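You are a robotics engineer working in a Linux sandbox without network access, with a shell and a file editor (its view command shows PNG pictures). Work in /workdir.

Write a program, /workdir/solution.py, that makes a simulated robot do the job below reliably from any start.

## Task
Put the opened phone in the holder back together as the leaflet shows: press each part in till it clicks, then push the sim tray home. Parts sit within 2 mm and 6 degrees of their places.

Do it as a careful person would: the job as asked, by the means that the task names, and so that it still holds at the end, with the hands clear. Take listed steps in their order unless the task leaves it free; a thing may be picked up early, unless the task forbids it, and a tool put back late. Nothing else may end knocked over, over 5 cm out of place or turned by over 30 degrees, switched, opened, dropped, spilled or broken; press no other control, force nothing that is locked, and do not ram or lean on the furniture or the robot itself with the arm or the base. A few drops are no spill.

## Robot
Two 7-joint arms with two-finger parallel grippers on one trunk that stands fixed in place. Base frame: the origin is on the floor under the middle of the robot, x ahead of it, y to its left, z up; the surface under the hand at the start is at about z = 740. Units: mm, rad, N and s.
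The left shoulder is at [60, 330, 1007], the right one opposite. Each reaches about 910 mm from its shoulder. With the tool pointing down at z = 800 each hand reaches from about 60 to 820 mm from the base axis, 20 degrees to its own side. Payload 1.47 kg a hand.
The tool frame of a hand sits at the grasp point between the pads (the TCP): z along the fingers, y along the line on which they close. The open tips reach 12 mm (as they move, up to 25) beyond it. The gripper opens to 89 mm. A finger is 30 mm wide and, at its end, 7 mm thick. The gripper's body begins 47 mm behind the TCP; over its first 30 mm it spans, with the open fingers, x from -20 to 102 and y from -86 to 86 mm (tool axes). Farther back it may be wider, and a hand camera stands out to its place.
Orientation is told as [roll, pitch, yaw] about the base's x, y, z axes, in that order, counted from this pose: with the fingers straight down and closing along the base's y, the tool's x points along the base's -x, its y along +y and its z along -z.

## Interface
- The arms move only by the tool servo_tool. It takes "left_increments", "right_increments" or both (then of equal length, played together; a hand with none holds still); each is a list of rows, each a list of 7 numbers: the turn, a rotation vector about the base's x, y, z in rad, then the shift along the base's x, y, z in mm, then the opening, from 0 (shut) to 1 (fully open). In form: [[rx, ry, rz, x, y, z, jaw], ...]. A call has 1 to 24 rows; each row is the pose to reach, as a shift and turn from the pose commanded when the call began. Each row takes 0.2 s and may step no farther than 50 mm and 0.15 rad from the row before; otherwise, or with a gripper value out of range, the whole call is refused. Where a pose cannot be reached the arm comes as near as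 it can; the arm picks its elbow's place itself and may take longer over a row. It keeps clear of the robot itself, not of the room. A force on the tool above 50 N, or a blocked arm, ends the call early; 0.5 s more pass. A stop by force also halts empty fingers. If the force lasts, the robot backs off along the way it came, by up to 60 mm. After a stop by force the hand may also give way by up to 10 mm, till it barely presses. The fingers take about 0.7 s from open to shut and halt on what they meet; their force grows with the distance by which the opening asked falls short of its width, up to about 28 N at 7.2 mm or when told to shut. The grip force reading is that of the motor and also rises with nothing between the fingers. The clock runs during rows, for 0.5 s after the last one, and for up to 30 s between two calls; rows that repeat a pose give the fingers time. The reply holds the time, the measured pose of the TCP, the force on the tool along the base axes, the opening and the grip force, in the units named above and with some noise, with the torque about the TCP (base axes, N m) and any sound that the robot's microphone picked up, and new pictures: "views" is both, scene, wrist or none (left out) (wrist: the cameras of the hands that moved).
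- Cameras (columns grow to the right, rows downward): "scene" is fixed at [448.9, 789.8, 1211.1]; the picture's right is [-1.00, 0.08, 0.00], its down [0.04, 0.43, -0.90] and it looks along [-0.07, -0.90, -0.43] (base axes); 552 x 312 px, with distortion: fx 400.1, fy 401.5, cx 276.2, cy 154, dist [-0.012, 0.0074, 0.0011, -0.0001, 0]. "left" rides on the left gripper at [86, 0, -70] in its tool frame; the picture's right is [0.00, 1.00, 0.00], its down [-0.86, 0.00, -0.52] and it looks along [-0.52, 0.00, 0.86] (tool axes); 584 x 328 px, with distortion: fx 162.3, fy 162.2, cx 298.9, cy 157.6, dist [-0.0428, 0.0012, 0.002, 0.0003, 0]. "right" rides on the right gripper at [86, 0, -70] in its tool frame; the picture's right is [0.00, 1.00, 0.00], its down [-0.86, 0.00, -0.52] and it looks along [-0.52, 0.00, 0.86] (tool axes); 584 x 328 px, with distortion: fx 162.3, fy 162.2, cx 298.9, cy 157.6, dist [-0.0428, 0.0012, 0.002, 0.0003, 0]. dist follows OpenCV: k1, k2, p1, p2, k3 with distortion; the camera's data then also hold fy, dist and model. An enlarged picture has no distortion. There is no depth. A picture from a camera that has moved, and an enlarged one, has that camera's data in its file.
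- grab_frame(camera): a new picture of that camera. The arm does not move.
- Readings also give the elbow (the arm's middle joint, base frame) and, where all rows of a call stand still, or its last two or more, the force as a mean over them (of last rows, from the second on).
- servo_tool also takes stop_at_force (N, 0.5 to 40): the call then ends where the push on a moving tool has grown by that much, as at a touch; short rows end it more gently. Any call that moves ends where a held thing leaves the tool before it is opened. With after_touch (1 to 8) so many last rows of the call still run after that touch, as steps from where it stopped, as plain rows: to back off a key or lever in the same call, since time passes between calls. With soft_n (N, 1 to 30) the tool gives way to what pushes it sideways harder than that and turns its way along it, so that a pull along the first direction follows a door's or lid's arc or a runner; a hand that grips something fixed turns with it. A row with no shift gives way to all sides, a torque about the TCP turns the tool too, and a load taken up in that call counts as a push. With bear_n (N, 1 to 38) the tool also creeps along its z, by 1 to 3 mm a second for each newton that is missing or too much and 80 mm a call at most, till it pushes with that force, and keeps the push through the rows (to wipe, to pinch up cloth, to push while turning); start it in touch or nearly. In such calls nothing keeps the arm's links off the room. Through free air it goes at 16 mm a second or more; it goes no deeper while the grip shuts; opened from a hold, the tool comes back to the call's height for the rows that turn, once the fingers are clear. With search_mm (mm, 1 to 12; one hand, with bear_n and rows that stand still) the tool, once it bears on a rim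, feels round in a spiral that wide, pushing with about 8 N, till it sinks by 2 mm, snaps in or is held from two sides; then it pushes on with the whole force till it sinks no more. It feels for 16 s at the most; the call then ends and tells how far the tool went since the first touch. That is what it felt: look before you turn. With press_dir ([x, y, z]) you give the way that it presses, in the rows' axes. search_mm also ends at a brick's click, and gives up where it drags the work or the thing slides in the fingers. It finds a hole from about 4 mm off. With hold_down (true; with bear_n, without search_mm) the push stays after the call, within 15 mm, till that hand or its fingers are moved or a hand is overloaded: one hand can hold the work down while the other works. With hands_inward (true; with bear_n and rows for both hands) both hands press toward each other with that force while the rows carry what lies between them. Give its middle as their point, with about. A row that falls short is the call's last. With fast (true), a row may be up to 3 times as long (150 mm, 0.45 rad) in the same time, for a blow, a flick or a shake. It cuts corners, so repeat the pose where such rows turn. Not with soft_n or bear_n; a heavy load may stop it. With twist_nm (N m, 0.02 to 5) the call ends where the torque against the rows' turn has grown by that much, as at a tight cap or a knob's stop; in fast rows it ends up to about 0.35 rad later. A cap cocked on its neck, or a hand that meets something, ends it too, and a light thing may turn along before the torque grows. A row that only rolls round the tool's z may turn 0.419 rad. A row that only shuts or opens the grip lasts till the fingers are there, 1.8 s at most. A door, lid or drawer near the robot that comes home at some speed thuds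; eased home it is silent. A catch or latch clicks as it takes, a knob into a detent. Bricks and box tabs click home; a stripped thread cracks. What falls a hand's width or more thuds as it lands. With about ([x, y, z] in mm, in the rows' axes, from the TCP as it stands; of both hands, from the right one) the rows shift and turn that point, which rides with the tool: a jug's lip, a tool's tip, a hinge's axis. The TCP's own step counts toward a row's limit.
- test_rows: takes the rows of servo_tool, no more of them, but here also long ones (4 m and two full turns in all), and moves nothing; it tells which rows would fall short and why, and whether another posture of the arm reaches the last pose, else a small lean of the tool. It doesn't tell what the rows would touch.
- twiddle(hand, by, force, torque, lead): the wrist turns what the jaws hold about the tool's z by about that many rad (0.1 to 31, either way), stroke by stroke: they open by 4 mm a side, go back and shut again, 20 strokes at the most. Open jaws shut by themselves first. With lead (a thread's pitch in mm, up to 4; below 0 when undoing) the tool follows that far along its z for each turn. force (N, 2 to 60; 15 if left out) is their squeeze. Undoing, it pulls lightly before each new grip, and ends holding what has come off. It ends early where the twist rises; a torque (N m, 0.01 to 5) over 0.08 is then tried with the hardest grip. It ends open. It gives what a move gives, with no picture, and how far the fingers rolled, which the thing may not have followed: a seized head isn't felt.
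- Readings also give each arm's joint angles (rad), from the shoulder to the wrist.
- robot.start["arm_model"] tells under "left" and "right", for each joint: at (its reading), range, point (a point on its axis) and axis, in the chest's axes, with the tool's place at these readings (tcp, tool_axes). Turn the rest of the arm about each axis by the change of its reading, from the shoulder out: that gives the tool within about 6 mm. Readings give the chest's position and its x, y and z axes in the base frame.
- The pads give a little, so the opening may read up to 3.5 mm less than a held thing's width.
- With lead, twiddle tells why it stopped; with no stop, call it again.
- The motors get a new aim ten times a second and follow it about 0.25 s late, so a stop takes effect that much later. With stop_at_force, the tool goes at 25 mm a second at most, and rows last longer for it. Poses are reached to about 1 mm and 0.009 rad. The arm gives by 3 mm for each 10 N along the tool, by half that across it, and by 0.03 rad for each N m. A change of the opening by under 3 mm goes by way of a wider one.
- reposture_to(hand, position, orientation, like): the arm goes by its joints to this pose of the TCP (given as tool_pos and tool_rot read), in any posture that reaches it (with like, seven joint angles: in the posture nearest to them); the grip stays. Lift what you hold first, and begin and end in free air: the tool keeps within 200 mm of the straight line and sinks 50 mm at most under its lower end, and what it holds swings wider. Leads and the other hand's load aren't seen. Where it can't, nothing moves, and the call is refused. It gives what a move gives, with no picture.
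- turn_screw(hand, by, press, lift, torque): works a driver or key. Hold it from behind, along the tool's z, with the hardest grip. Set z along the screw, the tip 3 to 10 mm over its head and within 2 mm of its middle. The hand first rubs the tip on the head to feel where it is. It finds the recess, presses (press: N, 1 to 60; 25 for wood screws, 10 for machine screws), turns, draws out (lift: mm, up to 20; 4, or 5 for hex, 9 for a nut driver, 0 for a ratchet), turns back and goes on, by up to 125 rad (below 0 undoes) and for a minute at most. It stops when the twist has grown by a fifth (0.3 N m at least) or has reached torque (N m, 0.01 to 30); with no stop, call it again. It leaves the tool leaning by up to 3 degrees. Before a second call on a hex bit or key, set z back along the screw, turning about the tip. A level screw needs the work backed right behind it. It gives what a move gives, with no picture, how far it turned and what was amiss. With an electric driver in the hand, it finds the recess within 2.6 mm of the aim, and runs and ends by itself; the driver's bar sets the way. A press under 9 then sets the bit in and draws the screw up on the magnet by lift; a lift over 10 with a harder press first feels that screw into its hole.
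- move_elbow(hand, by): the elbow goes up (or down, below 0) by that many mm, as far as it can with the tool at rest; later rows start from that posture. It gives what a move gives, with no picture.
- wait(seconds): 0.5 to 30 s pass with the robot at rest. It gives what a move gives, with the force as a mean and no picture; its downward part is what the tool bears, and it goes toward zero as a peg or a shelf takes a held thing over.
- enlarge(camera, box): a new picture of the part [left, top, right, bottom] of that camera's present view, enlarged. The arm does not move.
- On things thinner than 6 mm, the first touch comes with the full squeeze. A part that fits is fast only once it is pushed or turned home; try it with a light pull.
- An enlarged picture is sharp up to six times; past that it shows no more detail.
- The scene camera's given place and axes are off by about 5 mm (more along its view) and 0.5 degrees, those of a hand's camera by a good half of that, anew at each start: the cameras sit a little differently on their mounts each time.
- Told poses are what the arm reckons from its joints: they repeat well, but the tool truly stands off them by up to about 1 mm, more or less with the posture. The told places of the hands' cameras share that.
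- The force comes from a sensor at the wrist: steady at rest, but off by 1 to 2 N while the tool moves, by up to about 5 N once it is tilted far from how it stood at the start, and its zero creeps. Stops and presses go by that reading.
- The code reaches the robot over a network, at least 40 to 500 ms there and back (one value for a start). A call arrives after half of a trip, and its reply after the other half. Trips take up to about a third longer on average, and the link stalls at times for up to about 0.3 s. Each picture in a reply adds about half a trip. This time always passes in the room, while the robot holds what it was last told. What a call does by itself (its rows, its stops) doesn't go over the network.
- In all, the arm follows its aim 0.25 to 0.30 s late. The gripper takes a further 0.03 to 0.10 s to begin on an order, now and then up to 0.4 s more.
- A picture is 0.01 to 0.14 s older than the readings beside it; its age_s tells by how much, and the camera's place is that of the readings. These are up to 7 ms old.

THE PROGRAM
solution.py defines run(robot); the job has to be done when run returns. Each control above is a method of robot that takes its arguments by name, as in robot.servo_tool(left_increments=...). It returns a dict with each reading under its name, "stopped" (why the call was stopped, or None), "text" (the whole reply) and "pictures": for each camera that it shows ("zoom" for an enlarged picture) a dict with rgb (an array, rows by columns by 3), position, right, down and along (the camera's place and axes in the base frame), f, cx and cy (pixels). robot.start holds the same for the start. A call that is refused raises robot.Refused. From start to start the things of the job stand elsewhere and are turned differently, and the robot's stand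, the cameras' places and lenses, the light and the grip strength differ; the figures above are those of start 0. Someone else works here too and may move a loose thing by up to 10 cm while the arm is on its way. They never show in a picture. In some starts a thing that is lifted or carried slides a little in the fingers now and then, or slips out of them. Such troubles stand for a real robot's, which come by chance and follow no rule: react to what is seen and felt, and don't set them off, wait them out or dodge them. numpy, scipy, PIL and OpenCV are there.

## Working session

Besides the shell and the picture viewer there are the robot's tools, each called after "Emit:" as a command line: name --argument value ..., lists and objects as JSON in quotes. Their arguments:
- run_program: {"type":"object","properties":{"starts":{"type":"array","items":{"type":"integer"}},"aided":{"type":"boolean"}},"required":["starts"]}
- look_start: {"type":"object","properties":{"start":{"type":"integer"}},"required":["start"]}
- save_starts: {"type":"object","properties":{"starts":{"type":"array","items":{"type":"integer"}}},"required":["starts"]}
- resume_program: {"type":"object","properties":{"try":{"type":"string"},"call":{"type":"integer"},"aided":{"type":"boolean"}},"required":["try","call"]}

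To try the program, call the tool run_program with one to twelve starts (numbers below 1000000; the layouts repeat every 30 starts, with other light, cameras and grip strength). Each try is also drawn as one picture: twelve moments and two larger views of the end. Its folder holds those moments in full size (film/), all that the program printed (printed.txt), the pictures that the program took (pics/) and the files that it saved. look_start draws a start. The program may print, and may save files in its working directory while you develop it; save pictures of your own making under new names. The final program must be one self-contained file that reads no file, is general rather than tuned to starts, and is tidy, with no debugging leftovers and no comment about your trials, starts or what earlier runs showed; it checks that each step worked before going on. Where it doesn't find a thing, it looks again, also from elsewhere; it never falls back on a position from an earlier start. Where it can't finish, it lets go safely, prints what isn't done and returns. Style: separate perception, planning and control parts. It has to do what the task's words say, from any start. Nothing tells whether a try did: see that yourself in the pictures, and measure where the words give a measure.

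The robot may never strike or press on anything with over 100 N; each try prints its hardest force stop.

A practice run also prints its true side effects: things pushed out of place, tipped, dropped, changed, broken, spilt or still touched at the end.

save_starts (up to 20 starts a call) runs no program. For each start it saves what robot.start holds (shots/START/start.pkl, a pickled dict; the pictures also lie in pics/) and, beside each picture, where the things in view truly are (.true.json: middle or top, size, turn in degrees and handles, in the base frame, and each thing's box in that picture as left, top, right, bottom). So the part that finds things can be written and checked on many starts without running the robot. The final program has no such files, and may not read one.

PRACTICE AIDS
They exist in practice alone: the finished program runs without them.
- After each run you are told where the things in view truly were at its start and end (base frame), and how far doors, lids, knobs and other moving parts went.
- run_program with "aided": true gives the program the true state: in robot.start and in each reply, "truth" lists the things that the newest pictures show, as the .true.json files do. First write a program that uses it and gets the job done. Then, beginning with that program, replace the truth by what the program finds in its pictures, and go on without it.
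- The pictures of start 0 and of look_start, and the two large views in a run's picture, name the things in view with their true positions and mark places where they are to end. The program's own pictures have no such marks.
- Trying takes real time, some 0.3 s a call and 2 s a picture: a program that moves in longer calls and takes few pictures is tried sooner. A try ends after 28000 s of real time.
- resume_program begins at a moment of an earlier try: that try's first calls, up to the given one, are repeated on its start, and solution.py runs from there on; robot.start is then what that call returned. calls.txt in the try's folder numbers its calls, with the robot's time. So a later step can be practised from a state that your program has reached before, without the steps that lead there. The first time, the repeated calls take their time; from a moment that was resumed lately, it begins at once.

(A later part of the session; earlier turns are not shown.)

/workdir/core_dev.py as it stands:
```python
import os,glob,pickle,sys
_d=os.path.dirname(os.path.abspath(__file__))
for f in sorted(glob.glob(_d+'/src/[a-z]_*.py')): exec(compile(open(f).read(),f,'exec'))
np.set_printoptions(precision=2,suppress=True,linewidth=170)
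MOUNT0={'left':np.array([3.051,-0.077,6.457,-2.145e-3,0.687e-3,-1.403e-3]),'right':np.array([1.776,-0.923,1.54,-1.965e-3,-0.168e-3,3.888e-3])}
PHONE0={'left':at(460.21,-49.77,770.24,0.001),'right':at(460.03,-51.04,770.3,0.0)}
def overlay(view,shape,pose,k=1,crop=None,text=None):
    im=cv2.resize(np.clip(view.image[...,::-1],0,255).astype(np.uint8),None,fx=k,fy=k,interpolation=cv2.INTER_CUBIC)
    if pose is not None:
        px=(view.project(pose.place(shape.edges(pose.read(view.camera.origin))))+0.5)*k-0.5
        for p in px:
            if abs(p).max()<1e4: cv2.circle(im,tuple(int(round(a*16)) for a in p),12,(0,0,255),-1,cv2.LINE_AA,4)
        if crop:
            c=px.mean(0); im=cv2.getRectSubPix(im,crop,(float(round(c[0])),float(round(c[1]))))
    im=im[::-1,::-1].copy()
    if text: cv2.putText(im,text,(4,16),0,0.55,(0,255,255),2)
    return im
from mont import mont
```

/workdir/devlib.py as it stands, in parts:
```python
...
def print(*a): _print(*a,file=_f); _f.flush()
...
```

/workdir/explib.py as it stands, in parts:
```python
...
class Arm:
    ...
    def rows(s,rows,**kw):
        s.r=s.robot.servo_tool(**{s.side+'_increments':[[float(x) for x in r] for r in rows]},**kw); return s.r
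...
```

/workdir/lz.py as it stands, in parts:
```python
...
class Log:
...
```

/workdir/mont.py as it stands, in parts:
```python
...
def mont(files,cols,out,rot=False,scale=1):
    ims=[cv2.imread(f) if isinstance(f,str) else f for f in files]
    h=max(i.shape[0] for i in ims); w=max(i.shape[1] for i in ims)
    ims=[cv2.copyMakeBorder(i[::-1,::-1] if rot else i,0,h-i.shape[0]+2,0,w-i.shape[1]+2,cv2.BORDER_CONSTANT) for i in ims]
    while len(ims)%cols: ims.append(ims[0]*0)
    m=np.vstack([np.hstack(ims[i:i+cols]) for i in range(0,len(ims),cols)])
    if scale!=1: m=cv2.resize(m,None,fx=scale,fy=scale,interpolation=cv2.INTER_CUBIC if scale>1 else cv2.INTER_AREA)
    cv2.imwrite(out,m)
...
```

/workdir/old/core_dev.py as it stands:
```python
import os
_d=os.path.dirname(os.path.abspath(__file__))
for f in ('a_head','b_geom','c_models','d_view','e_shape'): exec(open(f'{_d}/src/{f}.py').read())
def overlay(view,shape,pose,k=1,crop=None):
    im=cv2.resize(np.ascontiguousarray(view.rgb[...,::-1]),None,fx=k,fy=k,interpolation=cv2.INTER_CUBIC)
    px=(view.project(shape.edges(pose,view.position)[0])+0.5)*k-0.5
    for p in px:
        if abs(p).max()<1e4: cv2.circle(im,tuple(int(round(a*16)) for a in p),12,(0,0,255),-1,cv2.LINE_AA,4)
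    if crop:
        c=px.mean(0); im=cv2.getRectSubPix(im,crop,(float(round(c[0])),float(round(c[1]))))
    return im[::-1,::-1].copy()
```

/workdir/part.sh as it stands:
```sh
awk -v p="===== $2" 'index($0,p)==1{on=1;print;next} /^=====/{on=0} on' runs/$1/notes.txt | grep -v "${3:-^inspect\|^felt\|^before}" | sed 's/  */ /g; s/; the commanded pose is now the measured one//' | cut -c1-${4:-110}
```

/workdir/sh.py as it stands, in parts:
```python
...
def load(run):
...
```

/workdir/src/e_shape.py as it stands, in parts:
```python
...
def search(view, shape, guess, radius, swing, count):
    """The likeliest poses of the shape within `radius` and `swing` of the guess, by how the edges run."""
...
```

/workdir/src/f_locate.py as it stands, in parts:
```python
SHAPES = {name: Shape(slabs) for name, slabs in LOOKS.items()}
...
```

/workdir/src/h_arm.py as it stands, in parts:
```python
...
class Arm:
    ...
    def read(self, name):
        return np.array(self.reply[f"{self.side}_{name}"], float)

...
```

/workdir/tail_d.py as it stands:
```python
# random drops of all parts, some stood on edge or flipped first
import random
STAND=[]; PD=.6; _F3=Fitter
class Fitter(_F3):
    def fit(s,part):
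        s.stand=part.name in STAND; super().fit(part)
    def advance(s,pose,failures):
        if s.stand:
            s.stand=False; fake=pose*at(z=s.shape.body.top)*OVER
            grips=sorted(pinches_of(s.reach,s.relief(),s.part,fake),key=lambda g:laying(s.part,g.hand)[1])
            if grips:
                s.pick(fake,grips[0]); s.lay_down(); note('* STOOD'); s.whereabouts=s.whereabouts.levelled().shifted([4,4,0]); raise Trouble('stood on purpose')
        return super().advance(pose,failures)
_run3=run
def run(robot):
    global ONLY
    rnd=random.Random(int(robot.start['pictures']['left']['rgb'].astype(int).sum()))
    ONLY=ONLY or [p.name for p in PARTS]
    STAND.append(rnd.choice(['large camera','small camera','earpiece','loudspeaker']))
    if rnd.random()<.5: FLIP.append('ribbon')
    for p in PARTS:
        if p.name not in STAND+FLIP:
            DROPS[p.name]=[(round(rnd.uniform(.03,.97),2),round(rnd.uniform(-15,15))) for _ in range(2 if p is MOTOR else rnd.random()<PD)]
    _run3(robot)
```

```bash
cd /workdir
cat > dd.py <<'EOF'
# per part: drops, where found, retries, result
import glob,re,sys
for d in sorted(glob.glob(f'runs/{sys.argv[1]}*')):
    L=open(d+'/notes.txt',errors='ignore').read().splitlines(); print('##',d[5:]); rows=[]
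    for l in L:
        if l.startswith('====='): rows.append([l[6:].rsplit(' ',1)[0][:9],int(l.rsplit('/',1)[1][:-1]),[]])
        if not rows: continue
        r=rows[-1][2]
        if '* DROP' in l: r.append('D')
        elif '* STOOD' in l: r.append('STOOD')
        elif '* FLIPPED' in l: r.append('FLIP')
        elif 'left the tool' in l and r[-1:]!=['D']: r.append('slip')
        elif l.startswith('* found'): r.append('f'+re.search(r'tilt (\d+)',l)[1]+('!' if 'err' in l and max(map(abs,map(float,re.findall(r'-?\d+\.',l[l.index('err'):l.index('true')]))))>5 else ''))
        elif l.startswith('* pinch ') and 'short' not in l: r.append('p')
        elif l.startswith('* shoved'): r.append('sh')
        elif l.startswith('* dragged'): r.append('dr')
        elif l.startswith('* lay down'): r.append('lay')
        elif l.startswith('RETRY') and 'purpose' not in l and r[-1:]!=['slip']: r.append('<'+' '.join(l.split()[1:])[-16:]+'>')
        elif l.startswith('TROUBLE'): r.append('FAIL')
    for a,b in zip(rows,rows[1:]+[None]):
        if a[2] and (len(a[2])>3 or not b or '-v' in sys.argv): print(' ',a[0],b and b[1]-a[1],' '.join(a[2]))
    print('  easy:',sum(0<len(a[2])<=3 and a[2][0]=='D' for a in rows[:-1]))
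EOF
python dd.py 052
```

```text
## 052_start450
  small cam 199 D f180 p lay p lay f0 p
  earpiece 149 lay STOOD f90 p lay f0 p
  vibration 464 <r in the fingers> <r in the fingers> f0 p D f0 p D f180 sh f180 p lay slip f180 p lay p lay f0 p
  charging  147 D f0 p lay f0 p
  ribbon 444 f67 sh f60 sh f128! <cannot get at it> <where to be seen> f59 sh f178 p slip f180 p lay f1 p slip f1 p
  cover None D f11 sh f3 p <m to lay it down> f3 sh f3 p <m to lay it down> f3 p
  easy: 3
## 052_start451
  main boar 100 D f0 p <lt nothing there>
  large cam 205 D f180 p lay p lay f0 p
  small cam 178 lay STOOD f90 p lay f0 p
  vibration 424 D f180 <cannot get at it> f180 <cannot get at it> f180 <cannot get at it> f180 <cannot get at it> f180 <cannot get at it> f179 <cannot get at it> f180 <cannot get at it> f178 <cannot get at it> f180 <cannot get at it> f180 <cannot get at it> f180 <cannot get at it> f180 <cannot get at it> f180 <cannot get at it> FAIL
  charging  242 <lt nothing there> <lt nothing there> f0 <lt nothing there> <lt nothing there> <lt nothing there> f0 <lt nothing there> dr <lt nothing there> <lt nothing there> f0
  ribbon 305 lay FLIP f180 p <y in the fingers> f180 p lay f1 p slip f1 p slip f1 p slip f1 p slip f1 sh f1 p
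  easy: 1
## 052_start453
  large cam 188 D f180 p lay p lay f0 p
  small cam 518 lay STOOD <where to be seen> <where to be seen> FAIL
  vibration 147 D f3 p D f0 p
  loudspeak 197 D f179 p lay p lay f0 p
  cover 408 D f4 sh <it is stuck> f0 sh <it is stuck> f0 sh f4 sh f8 sh <it is stuck> f6 sh <it is stuck> f8 sh f7 sh <it is stuck> f2 p lay <es not get there> lay f12 p
  easy: 4
## 052_start455
  small cam 194 lay STOOD f91 p lay f0 p
  vibration 522 D f179 p D <where to be seen> <where to be seen> FAIL
  ribbon 351 lay FLIP f1 p <y in the fingers> f0 p <y in the fingers> f0 p <y in the fingers> f180 p lay f173 p lay f1 p
  shield 141 D f0 p <t does not click> <t does not click> f0 p dr
  cover 153 D f13 sh f12 sh f16 p
  easy: 1
## 052_start457
  large cam 372 lay STOOD f90 p lay f180 p lay f89 p lay f2 p
  earpiece 120 D f0 p dr
  vibration 256 D f96 p D f2 p
  charging  879 D f174 p lay f0 p <y in the fingers> f0 p <t does not click> dr dr dr <t does not click> f0 p <n their way down> dr dr dr dr <t does not click> dr dr dr dr <t does not click> f2 dr <t does not click> dr dr dr dr <t does not click> f0 p <y in the fingers> dr dr dr dr
  ribbon None D f1 p slip f0 p <y in the fingers> f0 p slip
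  easy: 1
## 052_start459
  main boar 146 D f0 p slip f0 p
  small cam 769 lay STOOD f90 p lay f0 p <es not get there> lay f0 p <t does not click> dr dr dr dr <t does not click> f0 sh <t does not click> dr dr dr dr <t does not click> f0 sh <t does not click> dr dr <t does not click> f0 sh <t does not click> FAIL
  vibration 591 <r in the fingers> D f97 p D <where to be seen> f180 sh f179 p lay p lay f0 p
  ribbon None lay FLIP f1 p slip
  easy: 4
## 052_start462
  large cam 495 D f177 <cannot get at it> f180 <cannot get at it> f180 <cannot get at it> f180 <cannot get at it> f177 <cannot get at it> f177 <cannot get at it> f180 <cannot get at it> f178 p <m to lay it down> f177 <cannot get at it> f180 <cannot get at it> f180 <cannot get at it> f180 <cannot get at it> f180 <cannot get at it> FAIL
  earpiece 325 lay STOOD f90 p lay f0 p
  vibration 201 D f179 p slip f179 p D f1 p
  loudspeak 132 D f0 p dr dr
  ribbon 202 lay FLIP f180 p lay f0 p <y in the fingers> f1 p <y in the fingers> f1 p <y in the fingers> f0 p <lt nothing there>
  sim tray None D f11 p
  easy: 2
## 052_start464
  small cam 325 lay STOOD f93 p lay f179 p lay p lay f0 sh f0 p
  vibration 445 D f179 p D <where to be seen> <where to be seen> FAIL
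  shield 297 D f17 sh f15 sh f14 <cannot get at it> f14 <cannot get at it> f13 <cannot get at it> f13 <cannot get at it> f13 <cannot get at it> f13 <cannot get at it> f13 <cannot get at it> f13 <cannot get at it> f13 <cannot get at it> f13 <cannot get at it> f13 <cannot get at it> FAIL
  sim tray None f180 p slip f180 p slip f180 p slip
  easy: 3
## 052_start467
  large cam 382 lay STOOD f180! <cannot get at it> f90 p lay f1 p
  vibration 1271 D f179 p D f173 p lay p lay f0 p slip f47 <cannot get at it> f132 p <y in the fingers> f134 <cannot get at it> f48 sh f133 sh f46 p <y in the fingers> f47 p <y in the fingers> f177 dr f177 dr FAIL
  easy: 2
## 052_start470
  small cam 649 lay STOOD f178 p <es not get there> f178 p <es not get there> f178 p <es not get there> f178 <cannot get at it> f178 p lay p lay f179 p lay f90 p lay f0 p <t does not click> dr dr dr dr
  vibration 347 D f4 p D f155 <cannot get at it> f156 p slip f180 <cannot get at it> f180 p lay p lay f0 p
  ribbon 127 lay FLIP f180 p lay f0 p
  shield None f179 p slip f180 p D f170 p <y in the fingers> f169 sh f170 p <y in the fingers> f171 p slip f170 p
  easy: 4
## 052_start473
  vibration 287 D f146 sh f180 p D f97 sh f180 sh f0 p
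  ribbon 172 lay FLIP f180 p lay f0 p
  shield 164 D f15 p <y in the fingers> f10 p
  sim tray None D f0 p
  easy: 3
## 052_start477
  main boar 253 D f3 p <y in the fingers> lay f0 p
  earpiece 165 lay STOOD f90 p lay f0 p
  vibration 245 D f0 p D f1 p
  loudspeak 308 f178 p lay <es not get there> lay f143 p lay f0 p
  battery 134 D f9 p dr
  ribbon 384 lay FLIP f180 p lay f0 p <y in the fingers> f0 p <y in the fingers> f0 p <y in the fingers> f0 p <y in the fingers> f0 sh f0 p <t does not click> <t does not click> f2 p slip f1 p <n their way down> FAIL
  shield None <lt nothing there> <lt nothing there> f3 p <y in the fingers> <lt nothing there> <lt nothing there> f0 p
  easy: 2
```

```bash
cd /workdir; grep -a "^phone" runs/052_start451/notes.txt | cut -c1-150; ./part.sh 052_start451 "main board" "^inspect\|^felt\|^before\|^suspect\|^blot\|^confirm\|^mat\|^hunt" 130; ./part.sh 052_start451 "charging" "^inspect\|^felt\|^before\|^suspect\|^blot\|^confirm\|^mat\|^hunt" 130 | head -30
```

```text
phone [ 611.03 -100.61  770.41   -0.13] [-0.21  0.65 -1.61 -0.07 -1.78  0.39] 1.00
phone [610.51 -99.25 770.17   0.01] [ 0.87 -1.47  0.49 -2.9  -1.93  2.47] 1.00
===== main board 72/58s
survey left mat [ 532.7 128.5 740. -176.3] s0.95 c0.74
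overview main board #1
grip 45.90 7.3 12
* DROP 0.69 14
RETRY dropped on purpose
* both main board [643.9 4.1 740.1 -2.8] s0.91 c0.92 0.12 0.02
* found [ 33.36 103.32 1.2 ] tilt 0 err [-0. 0. 0.] true tilt 0 110s
* pinch 24 48.00 [644.23 12.06 764.68 87.24] to [ 658.01 -109.35 772.22 0.01]
* pinch short by 2.42 slack 3.50
grip 31.60 5.0 48
approach main board [-0.1 -0.2 -0.4 0. -0. -0. ] s1.00 c1.00 [0.04 1.05 0.66] #8
in hand main board [ 0.4 0.3 0.4 -0.4 0.4 0. ] s0.79 c0.67 #9
 ! heard: snap
down True [-0.1 -0.05 -0. ] 0.89
approach main board [ 0.1 -0.5 0.1 -0. 0. 0. ] s1.00 c1.00 [0.45 1.06 0.39] #10
in phone main board [ 0.1 0.3 0.3 0.2 -0.3 0.1] s0.84 c0.92 #11
RETRY the fingers felt nothing there
approach main board [ 0.1 0.5 0.1 -0. 0. 0.1] s1.00 c1.00 [0.45 1.06 0.39] #12
in phone main board [ 0. 0.2 0.3 0.2 -0.4 0.1] s0.84 c0.92 #13
press 3 0.03 0
===== charging board 1096/1045s
overview charging board #134
grip 17.90 4.6 0
approach charging board [-0. -0. -0.1 0. -0.1 0.1] s0.75 c0.98 [0.38 0.83 0.48] #136
in hand charging board [ 0. -0. 0.2 0.5 0.3 0.3] s0.82 c0.76 #137
down True [ 0.66 0.09 -0. ] 8.93
down True [-0.14 0.39 -0. ] 9.03
down True [-0.64 -0.61 -0. ] 8.83
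down True [-0.14 0.19 -0. ] 9.03
in phone charging board [ 0.5 -0. 0.1 -0.4 -0.4 0.1] s0.78 c0.81 #138
 ! heard: snap
RETRY the fingers felt nothing there
in phone charging board [ 0.2 0.4 0.1 -0.2 -0.3 0. ] s0.86 c0.80 #139
RETRY the fingers felt nothing there
* both charging board [544.8 -94.6 770.6 0.2] s0.75 c0.79 30.57 0.01
* found [-65.16 4.83 32.45] tilt 0 err [-0. 0. 0.] true tilt 0 1146s
RETRY the fingers felt nothing there
in phone charging board [ 0.5 0.3 0.1 0.2 -0.6 0.1] s0.82 c0.81 #144
RETRY the fingers felt nothing there
in phone charging board [ 0.7 0.2 0.1 0. -0.5 0. ] s0.83 c0.80 #145
RETRY the fingers felt nothing there
* both charging board [545.1 -94.8 770.2 0.4] s0.80 c0.82 30.26 0.01
* found [-64.86 4.68 32.13] tilt 0 err [0. 0. 0.] true tilt 0 1204s
press 3 -1.20 0
 ! heard: pop
RETRY the fingers felt nothing there
in phone charging board [ 0.6 0.4 0.1 0.2 -1.1 0.1] s0.86 c0.81 #150
 ! heard: snap
* dragged 4 [-0.6 -0.37 -0. ] -0.14 [ 1.3 -0.7 1. ] False
in phone charging board [-0.2 0.3 0. 0.4 -0.4 0.2] s0.83 c0.81 #151
```

```bash
cd /workdir; X="^inspect\|^felt\|^before\|^suspect\|^blot\|^confirm\|^mat\|^hunt\|^approach\|^\* both\|^overview"; ./part.sh 052_start457 "charging" "$X" 100 | sed -n 8,60p | sed 's/charging board//'; ./part.sh 052_start459 "small cam" "$X" 100 | sed -n 14,45p | sed 's/small camera//'
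```

```text
grip 17.90 7.9 118
* lay down [551.68 177.13 742.73 0.03] 0.00 78.00 hand [551.68 162.21 772.64 90.03] 39.92
* touched [ 0.12 -0.21 2.06] 17.90
* found [-58.23 274.27 5.91] tilt 0 err [0. 0. 1.] true tilt 0 1007s
* pinch 10 38.00 [555.25 174.5 770.9 2.4 ] to [544.9 -95.4 771.27 0.03]
* pinch short by 2.10 slack 3.40
grip 29.20 6.7 38
RETRY it did not stay in the fingers
* found [-58.04 271.77 5.56] tilt 0 err [ 0. -0. 1.] true tilt 0 1045s
* pinch 10 38.00 [555.43 171.99 770.55 2.15] to [544.9 -95.4 771.27 0.03]
* pinch short by 2.35 slack 3.40
grip 30.00 7.9 38
in hand  [-0.3 0. 0.6 -1.5 3. -0.1] s0.83 c0.78 #122
 ! heard: pop
down True [-0.08 -0.82 -0. ] 3.21
down True [ 0.02 0.88 -0. ] 4.06
down True [-0.18 -0.12 -0. ] 3.08
in phone  [-0.1 0.6 0.1 -0.1 -0.6 0.8] s0.84 c0.82 #123
 ! heard: snap
press 3 -0.77 1
press 3 0.23 1
press 5 0.34 1
press 9 0.14 1
press 3 0.41 1
press 5 0.41 1
press 9 0.41 1
press 3 0.49 1
press 5 0.49 1
press 9 0.49 1
press 3 0.54 1
press 5 0.54 1
press 9 0.54 1
press 3 0.61 1
press 5 0.61 1
press 9 0.61 1
RETRY it does not click
in phone  [-0.7 -0.1 -0.2 0.1 0.4 -0.3] s0.73 c0.81 #124
* dragged 4 [ 0.7 0.1 -0. ] 0.30 [-1.4 0.2 2.8] False
in phone  [-0.8 0.1 -0.2 -0. 0.9 -0.1] s0.72 c0.81 #125
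* dragged 4 [ 0.79 -0.08 -0. ] 0.11 [-1.4 0.8 2.5] False
in phone  [-1.2 -0.1 -0.2 -0. 1. -0.1] s0.72 c0.82 #126
* dragged 5 [ 1.15 0.06 -0. ] 0.14 [-1.2 0.8 2.8] False
in phone  [-0.3 0. -0.1 0.2 0.6 -0.2] s0.79 c0.81 #127
press 3 -0.06 1
press 5 -0.36 1
press 9 -0.46 1
press 15 -0.57 1
press 3 0.34 1
press 5 0.25 1
press 9 0.12 1
press 3 0.60 1
press 5 0.59 1
press 9 0.60 1
* found [ 81.44 339.83 16.99] tilt 0 err [-0. 0. 1.] true tilt 0 397s
* pinch 129 48.00 [632.28 190.17 781. 179.72] to [ 606.58 -124.28 769.73 90.13]
* pinch short by 0.90 slack 1.80
grip 12.00 11.5 48
 ! None [24.79 -1.22 27.41 -0.09 -0.09 0.14] 12.00 [ 0.42 1.4 -0.19 0.41 -2.19 -1.08 1.81]
* unwinding [ 0.42 1.4 -0.19 0.41 -2.19 -1.08 1.81] [24.79 -1.22 27.41 -0.09 -0.09 0.14]
 ! None [23.9 0.08 28.21 -0.09 -0.09 0.14] 12.00 [ 0.53 1.31 -0.63 0.55 -1.77 -1.2 1.75]
 ! None [-5.81 0.88 52. -0.09 -0.08 0.13] 12.00 [ 0.53 1.31 -0.61 0.57 -1.76 -1.19 1.72]
 ! None [-4.19 2.29 48.27 -0.08 -0.08 0.13] 12.00 [ 0.52 1.35 -0.67 0.48 -1.72 -1.22 1.75]
 ! None [-3.82 2.89 46.59 -0.08 -0.07 0.12] 12.00 [ 0.52 1.36 -0.66 0.49 -1.72 -1.21 1.74]
RETRY the arm does not get there
* lay down [502.73 152.52 743.83 0.13] 0.00 0.00 hand [510.83 152.46 771.59 0.31] 47.79
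 ! None [ -64.9 -111.77 0.63 -0.53 0.23 0.69] 12.00 [ 0.53 1.34 -0.66 0.51 -1.73 -1.23 1.7 ]
* unwinding [ 0.53 1.34 -0.66 0.51 -1.73 -1.23 1.7 ] [ 32.97 -231.09 88.72 -1.18 -0.04 1.19]
 ! None [10.07 0.98 -9.8 -0. 0. 0. ] 12.00 [ 0.52 1.33 -0.72 0.45 -1.71 -1.28 1.77]
 ! None [ -52.42 -116.3 -12.66 -0.56 0.21 0.69] 12.00 [ 0.52 1.33 -0.72 0.45 -1.72 -1.3 1.74]
 ! None [ -65.34 -111.41 15.26 -0.55 0.18 0.68] 12.00 [ 0.54 1.32 -0.78 0.51 -1.67 -1.34 1.68]
 ! None [ -6.99 -212.7 105.89 -1.09 -0.1 1.13] 12.00 [ 0.55 1.33 -0.83 0.52 -1.63 -1.37 1.64]
 ! None [ -7.41 -207.89 101.98 -1.06 -0.12 1.11] 12.00 [ 0.5 1.37 -0.84 0.39 -1.64 -1.4 1.67]
 ! None [ -29.31 -34.22 -151.23 -0.51 0.48 1.39] 88.80 [ 0.53 1.41 -0.9 0.44 -1.6 -1.38 1.54]
* unwinding [ 0.53 1.41 -0.9 0.44 -1.6 -1.38 1.54] [ -29.31 -34.22 -151.23 -0.51 0.48 1.39]
 ! None [ 5.91 2.07 -7.44 0. 0. 0. ] 88.80 [ 0.53 1.37 -0.91 0.43 -1.6 -1.41 1.57]
* found [20.93 89.73 3.14] tilt 0 err [-1. -0. 1.] true tilt 0 460s
* pinch 40 48.00 [572.35 -59.83 767.16 178.07] to [ 606.58 -124.28 769.73 90.13]
* pinch short by 0.85 slack 1.80
grip 12.00 10.5 48
in hand  [ 0.2 -0.6 -1.6 -7.3 -4.6 0.8] s0.71 c0.70 slid #47
down True [-0.56 -0.05 -0. ] 1.48
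 ! heard: pop
down True [ 1.14 -0.05 -0. ] 1.69
down True [-0.16 0.05 -0. ] 1.39
in phone  [ 0. -0.1 0.1 -0.2 -0.1 -0.7] s1.00 c0.93 #49
```

```bash
cd /workdir; grep -ah "reposture" runs/052_*/calls.txt | cut -c1-330 | awk 'NR<=4'; for r in runs/052_*; do echo $r $(grep -ac reposture $r/calls.txt) $(grep -ac unwinding $r/notes.txt) pops $(grep -ac "heard: pop" $r/notes.txt); done | cut -c10-; python - <<'EOF'
import pickle,glob
s=pickle.load(open(sorted(glob.glob('shots/*/start.pkl'))[0],'rb'))
import numpy as np
np.set_printoptions(precision=3,suppress=True,linewidth=170)
m=s['arm_model']['left']
for k in m: print(k,np.array(m[k]).tolist())
EOF
for p in 046 048 049 050 051; do echo $p $(cat runs/${p}_*/notes.txt | grep -ac "heard: pop") $(cat runs/${p}_*/notes.txt | grep -ac "unwinding"); done
```

```text
1 3.1 s reposture_to
3 7.3 s reposture_to
999 1998.6 s reposture_to
1250 2453.6 s reposture_to
start450 4 2 pops 2
start451 3 1 pops 2
start453 4 4 pops 0
start455 4 2 pops 2
start457 2 0 pops 7
start459 3 3 pops 3
start462 2 0 pops 0
start464 3 1 pops 0
start467 9 7 pops 0
start470 8 9 pops 2
start473 3 1 pops 2
start477 3 3 pops 5
at [1.37462, -0.38589, -0.96656, 2.13558, -0.33266, 1.25035, -2.5885]
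range [[-3.05433, 3.05433], [-2.02458, 2.05949], [-3.05433, 3.05433], [-0.05236, 3.15905], [-3.05433, 3.05433], [-1.65806, 3.10669], [-3.05433, 3.05433]]
point [[60.0, 330.0, 0.0], [60.0, 330.0, 0.0], [38.5, 438.2, 271.4], [86.3, 419.5, 282.7], [395.8, 258.3, 244.2], [395.8, 258.3, 244.2], [460.5, 218.4, 147.2]]
axis [[0.0, 0.0, -1.0], [0.9808, 0.195, 0.0], [0.0734, -0.3692, -0.9264], [0.4086, 0.8585, -0.3098], [-0.8077, 0.4982, 0.3153], [0.5249, 0.8511, 0.0], [0.0003, -0.0002, 1.0]]
slides [False, False, False, False, False, False, False]
tcp [460.5, 218.5, -2.6]
tool_axes [[-1.0, -0.0005, 0.0003], [-0.0005, 1.0, 0.0002], [-0.0003, 0.0002, -1.0]]
046 0 0
048 0 0
049 13 12
050 2 0
051 1 2
```

```bash
cd /workdir; for r in runs/052_*; do grep -a -A1 "unwinding" $r/notes.txt | grep -av "^--" | sed 's/  */ /g; s/\(\.[0-9]\)[0-9]/\1/g; s/\* unwinding//' | cut -c1-85 | paste - - | sed "s/^/${r:14:3}/" | sed 's/! None \[[^]]*\]/STILL/' | cut -c1-150; done
```

```text
450 [ 2.6 -0.0 -2.0 1.9 -0.0 1.1 -2.5] [ 0.4 0.0 0.2 -0. 0. 0. ]	hunt ribbon #204
450 [ 2.3 -1. -1.3 2.4 1.5 -1.2 -3.0] [-22.6 3.7 -80. 0.4 -0.4 -1.4 ]	 STILL 88.3 [ 2.3 -1. -1.3 2.4 1.5 -1.2 -3.0]
451 [ 0.5 1.4 -1.4 0.5 -1.7 -1.5 2.3] [ 9.0 1.5 0.4 -0.0 0.0 -0.2]	 STILL 88.8 [ 0.4 1.4 -1.5 0.4 -1.6 -1.6 2.3]
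453 [-1.8 -0.8 2.5 3.0 0.3 -1.4 0.7] [ -1.7 -120.1 -1.6 -0.1 0.0 0.0]	 STILL 75.3 [-2.2 -0.5 2.7 3.1 0.3 -1.4 0.3]
453 [-2.2 -0.5 2.7 3.1 0.3 -1.4 0.3] [ -35.8 -102.3 17.3 -0.0 0. 0.0]	 STILL 75.3 [-2.2 -0.5 2.7 3.1 0.3 -1.4 0.3]
453 [-0.8 1.0 1.8 2.4 1.5 -1.2 -3.0] [-54.3 -35.7 -73.1 0.4 -0.3 -1.4]	 STILL 88.5 [-0.8 1.0 1.8 2.4 1.5 -1.3 -3.0]
453 [-0.0 1.3 1.5 1.4 1.6 -1.5 -3.0] [-0.6 -1.4 5. -0.1 0.1 -1.8]	 STILL 0.0 [-0.0 1.4 1.6 1.4 1.5 -1.6 -3.0]
455 [ 0.5 1.2 -0.1 0.4 -2.7 -1.3 0.9] [ 1.0 4.1 4.5 -0.2 0.0 0.5]	approach small camera [-0.1 0.2 0.1 0. -0.1 0. ] s0.9 c0.9 [0.3 0.6 0.3] #29
455 [ 2.7 -0.7 -1.9 1.4 -0.6 1.4 -2.2] [ 0.5 1.0 -0.0 -0. 0. -0. ]	hunt ribbon #173
459 [ 0.4 1.4 -0.1 0.4 -2.1 -1.0 1.8] [24.7 -1.2 27.4 -0.0 -0.0 0.1]	 STILL 12.0 [ 0.5 1.3 -0.6 0.5 -1.7 -1.2 1.7]
459 [ 0.5 1.3 -0.6 0.5 -1.7 -1.2 1.7 ] [ 32.9 -231.0 88.7 -1.1 -0.0 1.1]	 STILL 12.0 [ 0.5 1.3 -0.7 0.4 -1.7 -1.2 1.7]
459 [ 0.5 1.4 -0.9 0.4 -1.6 -1.3 1.5] [ -29.3 -34.2 -151.2 -0.5 0.4 1.3]	 STILL 88.8 [ 0.5 1.3 -0.9 0.4 -1.6 -1.4 1.5]
464 [ 0.6 1.2 0.5 0.4 2.5 -1.3 -2.2] [-0.2 -0.1 -0.2 0. 0.1 0. ]	in phone cover [-0.1 -0.3 -0. -1.5 0.6 0.2] s1.0 c1.0 #220
467 [ 0.1 1.1 1.1 1.4 1.5 -1.2 -3.0] [-4.9 0.7 6.3 -0.4 -0.3 1.5]	 STILL 88.3 [ 0.1 1.1 1.1 1.4 1.5 -1.2 -3.0]
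467 [ 2.3 1.4 -1.3 2.4 0.9 0.7 0.9] [ 0.5 0.1 0.7 0. 0. -0. ]	before grip vibration motor [-0.4 -0.1 -0. -0. -0. -7.7] s0.5 c0.8 #103
467 [ 2.7 -1.2 -1.3 1.4 -1.2 1.8 -2. ] [-0.1 -0.5 0.3 0. 0. -0. ]	hunt vibration motor #203
467 [ 2.6 -0.8 -1.6 1.5 -0.8 1.5 -2.1] [-0.2 0.3 4.2 -0. 0. -0. ]	hunt vibration motor #235
467 [ 2.3 -1.4 -1.2 2.9 -1.2 1.5 -0.4] [ 0.6 -0.6 -0.5 0. -0. -0. ]	confirm vibration motor [11.9 12.4 0. -0.6 -0.2 0. ] s0.7 c1.0 #257
467 [ 2.3 -0.3 -1.8 2.5 0.1 1.2 -3.0] [-0.0 -0.5 0.4 0. -0. -0. ]	before grip vibration motor [0. 0. 0. 0. 0. 0.] s0.0 c0.3 #258
467 [ 2.7 -0.5 -1.9 1.5 -0.5 1.3 -2.3] [-0.6 0.3 -0.3 -0. 0. -0.0]	hunt vibration motor #259
470 [-1.3 -1.6 1.4 2.9 -0.9 -1.3 1.3] [-6.8 0.8 -4.1 0.1 -0.3 -0.6]	 STILL 25.6 [-1.3 -1.5 1.3 2.9 -1.1 -1.3 1.3]
470 [-1.3 -1.6 1.4 2.9 -0.9 -1.3 1.3] [-6.7 0.1 -3.3 0.1 -0.3 -0.6]	 STILL 26.4 [-1.3 -1.5 1.3 2.9 -1.1 -1.3 1.3]
470 [-1.3 -1.7 1.5 2.9 -0.9 -1.4 1.4] [-6.1 1.1 -2.7 0.0 -0.3 -0.5]	 STILL 25.6 [-1.4 -1.9 1.3 2.9 -1.0 -1.5 1.6]
470 [-2.9 -1.1 3.0 1.0 -3. -1.6 1.4] [ 5.1 11.7 10.6 -0.2 -0.3 1.3]	 STILL 25.6 [-2.9 -1.1 3.0 1.0 -3. -1.6 1.4]
470 [ 2.8 -1.1 -1.7 1.7 -1.1 1.3 -1.8] [ 0.7 -0.2 0.2 -0. 0.0 -0. ]	approach small camera [-0.1 0. -0.4 -0. -0. -0.1] s0.9 c0.9 [0.5 0.5 0.1] #72
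470 [-2.4 -0.7 2.7 1.7 0.5 1.8 -3.0] [ 0.9 0.1 0.2 -0.0 -0. 0.0]	before grip vibration motor [-0.2 -0.5 0. -0. 0. -7.9] s0.7 c0.9 #124
470 [-2.5 0.6 2.6 3.1 -0.9 0.3 -2.1] [ 0.0 -0.1 -0.9 0. 0.0 0. ]	felt 14.0 seen 14.5
470 [-0.3 1.0 1.5 2.0 1.6 -1.5 -3.0] [ -4.7 17.6 -72.3 0.1 -0.5 -1.5]	 STILL 88.8 [-0.3 1.1 1.6 2.0 1.5 -1.6 -3.0]
470 [ 2.3 -0.5 -2.0 2.1 -0.3 1.0 0.9] [-0.8 -0.0 0.1 -0. -0. -0. ]	* shoved [13.7 -6.0 0. ] [13.6 -5.8 0. ] [-0.9 -0.3 -1. ]
473 [-2.2 -0.7 2.6 1.0 0.3 1.4 -2.6] [0.3 0.2 0.2 0. 0. 0. ]	hunt ribbon #108
477 [-0.3 0.9 0.9 1.5 1.6 -0.9 -3.0] [-7.9 53.5 13.9 -0.3 0.4 0.8]	 STILL 20.1 [-0.3 1. 1.0 1.5 1.5 -0.9 -3.0]
477 [-0.3 1. 1.0 1.5 1.5 -0.9 -3.0] [-6.0 53.9 16.7 -0.3 0.4 0.8]	 STILL 20.1 [-0.3 0.9 1.0 1.5 1.6 -0.9 -3.0]
477 [-0.3 1.0 1.0 1.5 1.5 -0.9 -3.0] [ -12.0 111.1 -161.6 -0.4 -0.4 1.9]	 STILL 88.9 [-0.3 0.9 1.0 1.5 1.6 -0.9 -3.0]
```

```bash
cd /workdir; f(){ ./part.sh $1 "$2" zzz 150 | grep -a "$3" | head -${4:-3}; }; f 052_start451 vibration "found\|^confirm" 3; f 052_start462 "large cam" "found\|^confirm" 3;  ./part.sh 052_start464 shield zzz 130 | grep -a "found\|^confirm\|shoved" | head -13 | tail -9; f 052_start455 vibration "TRUTH\|DROP" 5;  f 052_start464 vibration "TRUTH\|DROP" 4; f 052_start467 vibration "TRUTH\|DROP\|found" 14
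```

```text
confirm vibration motor [ 0. 0.1 0.2 -0. 0. 179.8] s0.88 c1.00 #71
confirm vibration motor [-1.1 -0. 0.2 -0. 0. 1.2] s0.86 c1.00 #72
* found [-78.07 54.16 10.73] tilt 180 err [-0. 1. -0.] true tilt 180 686s
confirm large camera [-1.6 0.5 -2.4 2.8 1.4 -0. ] s0.75 c1.00 #13
confirm large camera [ 2.4 -1.4 3.2 1.5 1. -0.6] s1.00 c1.00 #14
* found [ 72.1 168.39 6.9 ] tilt 177 err [ 0. -0. -0.] true tilt 180 187s
confirm shield [-0.2 0.1 -0. -0. -0.1 0. ] s0.90 c1.00 #159
confirm shield [0.1 0.2 0.3 0.2 0. 0.1] s0.96 c1.00 #160
* found [ 40.34 -74.61 6.6 ] tilt 15 err [0. 0. 0.] true tilt 15 1400s
* shoved [-14.96 1.03 0. ] [-15.13 0.91 0.19] [-0.1 0. 0.5]
confirm shield [ 0.3 -0.2 0. -0.1 0.3 -0.1] s0.93 c1.00 #163
confirm shield [-0.3 0.2 0.3 0.3 -0.1 0.1] s0.96 c1.00 #164
* found [ 29.08 -79.2 6.05] tilt 14 err [ 0. -0. -0.] true tilt 13 1433s
confirm shield [ 0.4 -0.1 -0.1 -0.1 0.3 -0.1] s0.95 c1.00 #167
confirm shield [-0.4 0.3 0.2 0.4 -0.2 0.2] s0.95 c1.00 #168
* DROP 0.63 0
* DROP 0.85 1
* TRUTH [{'centre': [395.0, -38.0, 745.0], 'yaw': 127.0, 'tilt': 97, 'foot_top_z': [738.0, 752.0], 'size': [10.0, 10.0, 4.0]}] [445.66 -22.52 787.33]
* TRUTH [{'centre': [395.0, -38.0, 745.0], 'yaw': 127.0, 'tilt': 97, 'foot_top_z': [738.0, 752.0], 'size': [10.0, 10.0, 4.0]}] [445.66 -22.52 787.33]
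* TRUTH [{'centre': [395.0, -38.0, 745.0], 'yaw': 127.0, 'tilt': 97, 'foot_top_z': [738.0, 752.0], 'size': [10.0, 10.0, 4.0]}]
* DROP 0.56 11
* DROP 0.67 -14
* TRUTH [] [431.84 83.37 787.47]
* TRUTH [] [431.84 83.37 787.47]
* DROP 0.51 -13
* found [-49.38 120.13 1.51] tilt 179 err [ 1. -0. -0.] true tilt 180 816s
* DROP 0.62 -11
* found [-65.34 102.8 1.87] tilt 173 err [ 1. -1. 0.] true tilt 180 870s
* found [-59.96 184.72 6.3 ] tilt 0 err [-0. -1. 1.] true tilt 0 961s
* found [-238.77 85.5 -19.39] tilt 47 1187s
* found [-348.68 155.74 1.66] tilt 132 1329s
* found [-334.58 168.92 -13.11] tilt 134 1463s
* found [-351.52 159.68 10.23] tilt 48 1570s
* found [-347.82 164.8 -2.25] tilt 133 1641s
* found [-349.08 186.48 1.95] tilt 46 1737s
* found [-354.68 183.48 13.41] tilt 47 1874s
* found [46.46 25.71 32.84] tilt 177 1905s
* found [46.39 25.42 33.13] tilt 177 1972s
```

```bash
cd /workdir; ./part.sh 052_start455 vibration zzz 130 | awk '/DROP 0.85/{on=1} on' | head -24; python - <<'EOF'
from lz import *
ims=[]
for r,i in (('052_start451',71),('052_start462',13),('052_start464',167)):
    e=Log(r)[i]; ims.append(overlay(e['view'],None,None,text=r[-3:]))
L=Log('052_start467'); idx=[i for i,(p,t,n) in enumerate(L.ix) if t=='confirm' and n=='vibration motor'][-8]
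e=L[idx]; ims.append(overlay(e['view'],SHAPES[e['name']],e['pose'],text='467 %d'%idx))
mont(ims,2,'pics/a.png',scale=1)
EOF
```

```text
* DROP 0.85 1
RETRY dropped on purpose
hunt vibration motor #50
mat [-0.3 -0.4 -0. -0. 0. 0.1] s1.00 c0.86
blot 0.81 [549.48 206. 749.08]
blot 0.51 [517.5 240.99 749.08]
blot 0.41 [451.94 -55.49 749.08]
suspect vibration motor [543.2 203.7 763.5 180. ] s0.17 c0.31 0.00 #51
suspect vibration motor [ 543.9 203.2 765.9 -175.6] s0.32 c1.00 10.68 #52
suspect vibration motor [ 525.4 246.1 729.1 -173.1] s0.48 c0.31 58.08 #53
suspect vibration motor [520.8 247.6 741.3 119.3] s0.40 c1.00 42.46 #54
suspect vibration motor [456.9 -35.5 778.6 135. ] s0.33 c0.31 21.53 #55
suspect vibration motor [444.8 -36. 779.7 99.9] s0.38 c1.00 30.25 #56
suspect vibration motor [443.5 -19.7 770. -30.8] s0.44 c0.31 83.17 #57
suspect vibration motor [443.3 -18.6 771.1 -14.3] s0.49 c1.00 40.91 #58
suspect vibration motor [514.2 155.5 752.8 -14.3] s0.42 c0.00 82.62 #59
suspect vibration motor [510.6 155.1 759.2 179.8] s0.52 c0.00 28.32 #60
hunt vibration motor #61
blot 1.30 [ 500.01 -130.44 749.08]
blot 1.24 [ 278.04 -103.79 749.08]
suspect vibration motor [ 509.3 -123.6 746.4 164. ] s0.47 c0.31 0.00 #62
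suspect vibration motor [ 513.1 -123.3 744.1 -115. ] s0.84 c1.00 0.01 #63
confirm vibration motor [-1.1 2.2 -4.1 3.5 2.5 4.5] s0.91 c1.00 #64
confirm vibration motor [-4.7 -6.9 -2.5 -3.2 1.1 4.9] s0.82 c1.00 #65
```

View /workdir/pics/a.png

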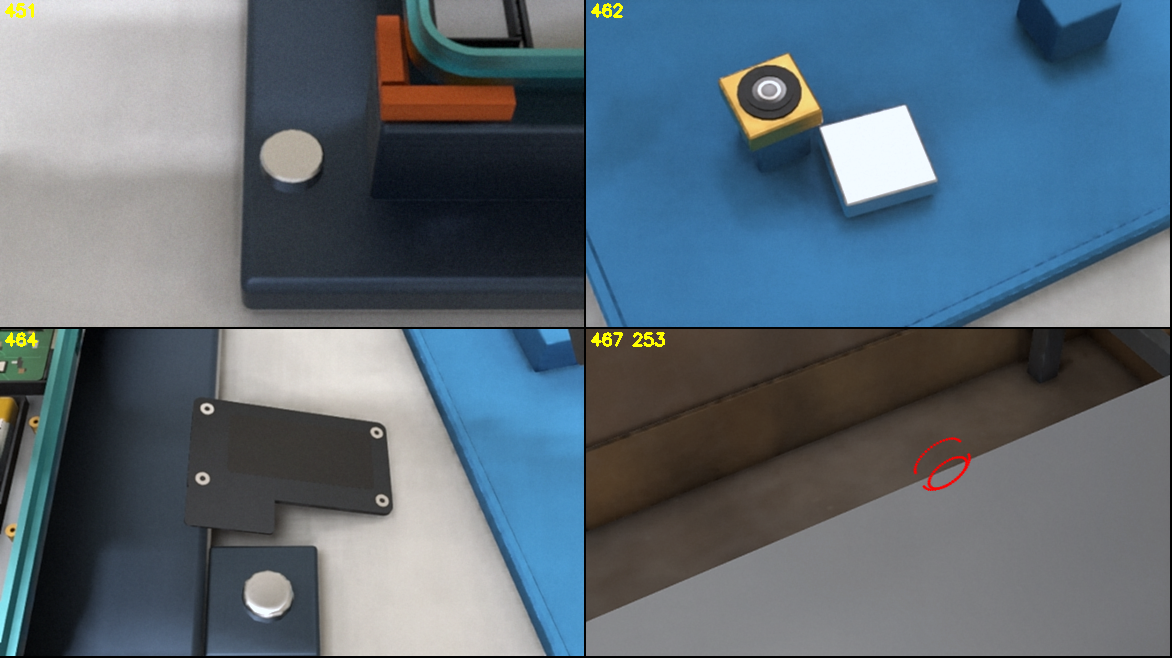

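```bash
cd /workdir; X="^inspect\|^felt\|^before\|^suspect\|^blot\|^confirm\|^mat\|^hunt\|^approach\|^\* both\|^overview"; ./part.sh 052_start459 "small cam" "$X" 100 | sed -n 45,72p | sed 's/small camera//' | tr '\n' ';'; echo; echo; ./part.sh 052_start470 "small cam" "$X\|! None\|unwind" 100 | tail -42 | sed 's/small camera//' | tr '\n' ';'; echo; echo;  ./part.sh 052_start457 "charging" "$X" 100 | tail -22 | sed 's/charging board//' | tr '\n' ';'; python lz.py 052_start459 3 .85 47 48 49 50 51 52
```

```text
in phone  [ 0. -0.1 0.1 -0.2 -0.1 -0.7] s1.00 c0.93 #49; ! heard: snap;press 3 0.60 1;press 3 1.26 1;press 5 1.16 1;press 9 1.06 1;press 3 0.58 1;press 5 0.58 1;press 9 0.48 1;RETRY it does not click;in phone  [ 0.2 0.7 -0.1 1.1 -0.2 -0.4] s0.94 c0.93 #51;* dragged 4 [ 0.75 -0.25 -0. ] 0.42 [-1.3 -1.3 2.9] False;in phone  [ 0.1 0.9 -0.1 1. 0. -0.5] s0.98 c0.93 #53;* dragged 4 [ 0.86 -0.06 -0. ] 0.53 [-1.2 -1.3 2.5] False;in phone  [ 0.1 0.8 -0.1 1.5 -0.1 -0.8] s0.96 c0.93 #55;* dragged 5 [ 0.81 -0.07 -0. ] 0.82 [-0.8 -1.5 3. ] False;in phone  [ 0.1 0.7 -0.2 0.7 -0.4 -0.9] s0.94 c0.93 #57;* dragged 7 [ 0.68 -0.12 -0. ] 0.99 [-1.8 0.1 5. ] False;in phone  [ 0.1 0.7 -0.1 1.2 -0.3 -1. ] s0.96 c0.93 #59;press 3 0.71 1;press 5 0.71 1;press 9 0.72 1;press 15 0.72 1;press 3 1.18 1;press 5 1.08 1;press 9 0.97 1;press 3 0.31 1;press 5 0.31 1;

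* pinch short by 0.78 slack 1.80;grip 12.00 9.7 116;* lay down [422.78 248.24 760.45 -89.65] 90.01 90.01 hand [402.18 247.92 780.14 0.95] 26.05;* touched [0.52 0.28 1.16] 12.00;* found [-36.84 299.07 20.36] tilt 90 err [-1. -0. 0.] true tilt 90 631s;* pinch 60 63.00 [ 408.04 248.69 782.3 -178.03] to None;* pinch short by 0.11 slack 1.80;grip 12.00 10.1 27;* lay down [433.47 248.34 754.48 -0.02] 0.00 12.00 hand [415.7 248.37 777.25 0.17] 15.42;* touched [-0.4 0.53 1.55] 12.00;* found [-25.94 299.34 16.88] tilt 0 err [-0. 0. 1.] true tilt 0 692s;* pinch 252 48.00 [ 425.29 249.14 781.4 -179.8 ] to [506.17 -24.7 770.24 89.98];* pinch short by 0.70 slack 1.80;grip 12.40 9.9 48;in hand  [ 0.1 -0.2 -0.3 -2.3 -3.8 -0.2] s0.77 c0.80 #71; ! heard: pop;down True [ 0.05 -0.09 -0. ] 4.30;in phone  [-0. -0. 0.1 0. -0.3 -1. ] s1.00 c0.93 #73; ! heard: snap;press 3 0.37 1;press 3 1.00 1;press 5 0.90 1;press 9 0.80 1;press 3 0.37 1;press 5 0.37 1;press 9 0.07 1;RETRY it does not click;in phone  [ 0.2 0.7 -0.2 1. -0.4 -1.8] s0.98 c0.93 #75;* dragged 4 [ 0.65 -0.18 -0. ] 1.71 [-1.5 -0.2 1.5] False;in phone  [ 0.2 0.6 -0.2 1.1 -0.8 -1.2] s0.93 c0.93 #77;* dragged 4 [ 0.63 -0.2 -0. ] 1.16 [-1.8 0.2 1.8] False;in phone  [ 0.1 0.7 -0.2 1. -0.3 -1.5] s0.94 c0.93 #79;* dragged 5 [ 0.67 -0.11 -0. ] 1.54 [-2.1 1.1 3.2] False;in phone  [ 0.1 0.6 -0.2 1.1 -0.3 -1.1] s0.91 c0.93 #81;* dragged 7 [ 0.61 -0.1 -0. ] 1.13 [-2.2 1.1 3.1] False;in phone  [ 0.1 0.6 -0.2 0.9 -0.3 -1.6] s0.95 c0.93 #83;press 3 0.33 1;press 5 0.33 1;press 9 0.33 1;press 15 0.23 1; ! heard: snap;press 3 0.43 0;

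* found [-66.1 4.39 33.04] tilt 0 err [-0. 0. 1.] true tilt 0 1725s;* pinch 2 38.00 [547.25 -95.58 797.11 179.99] to [545.23 -95.46 770.36 0.15];* pinch short by 6.29 slack 3.40;grip 26.90 0.2 38;RETRY it did not stay in the fingers;in phone  [-0.8 -0.2 -0.2 -0.1 -0. -0.1] s0.76 c0.80 #158;* dragged 4 [ 0.83 0.21 -0. ] 0.12 [-1.2 -0.3 2.8] False;in phone  [-0.8 -0.3 -0.1 -0.1 0.2 -0. ] s0.72 c0.80 #159;* dragged 4 [ 0.79 0.29 -0. ] 0.04 [-1.6 0.9 3. ] False;in phone  [-0.9 -0.6 -0.2 -0.7 0.5 -0.2] s0.76 c0.80 #160; ! heard: pop; ! heard: snap;* dragged 5 [ 0.94 0.62 -0. ] 0.25 [-0.6 -2.5 1.9] False;in phone  [-1.1 0.1 -0.1 0. 0.4 0. ] s0.74 c0.79 #161;* dragged 7 [ 1.08 -0.09 -0. ] -0.04 [-1.3 0.6 3.7] False;in phone  [-1.2 0.2 -0.2 -0.1 1.1 -0.1] s0.75 c0.80 #162;press 3 0.05 1;press 5 -1.18 1;press 9 -1.47 1;press 15 -1.45 1; ! heard: snap;press 3 0.46 0;
```

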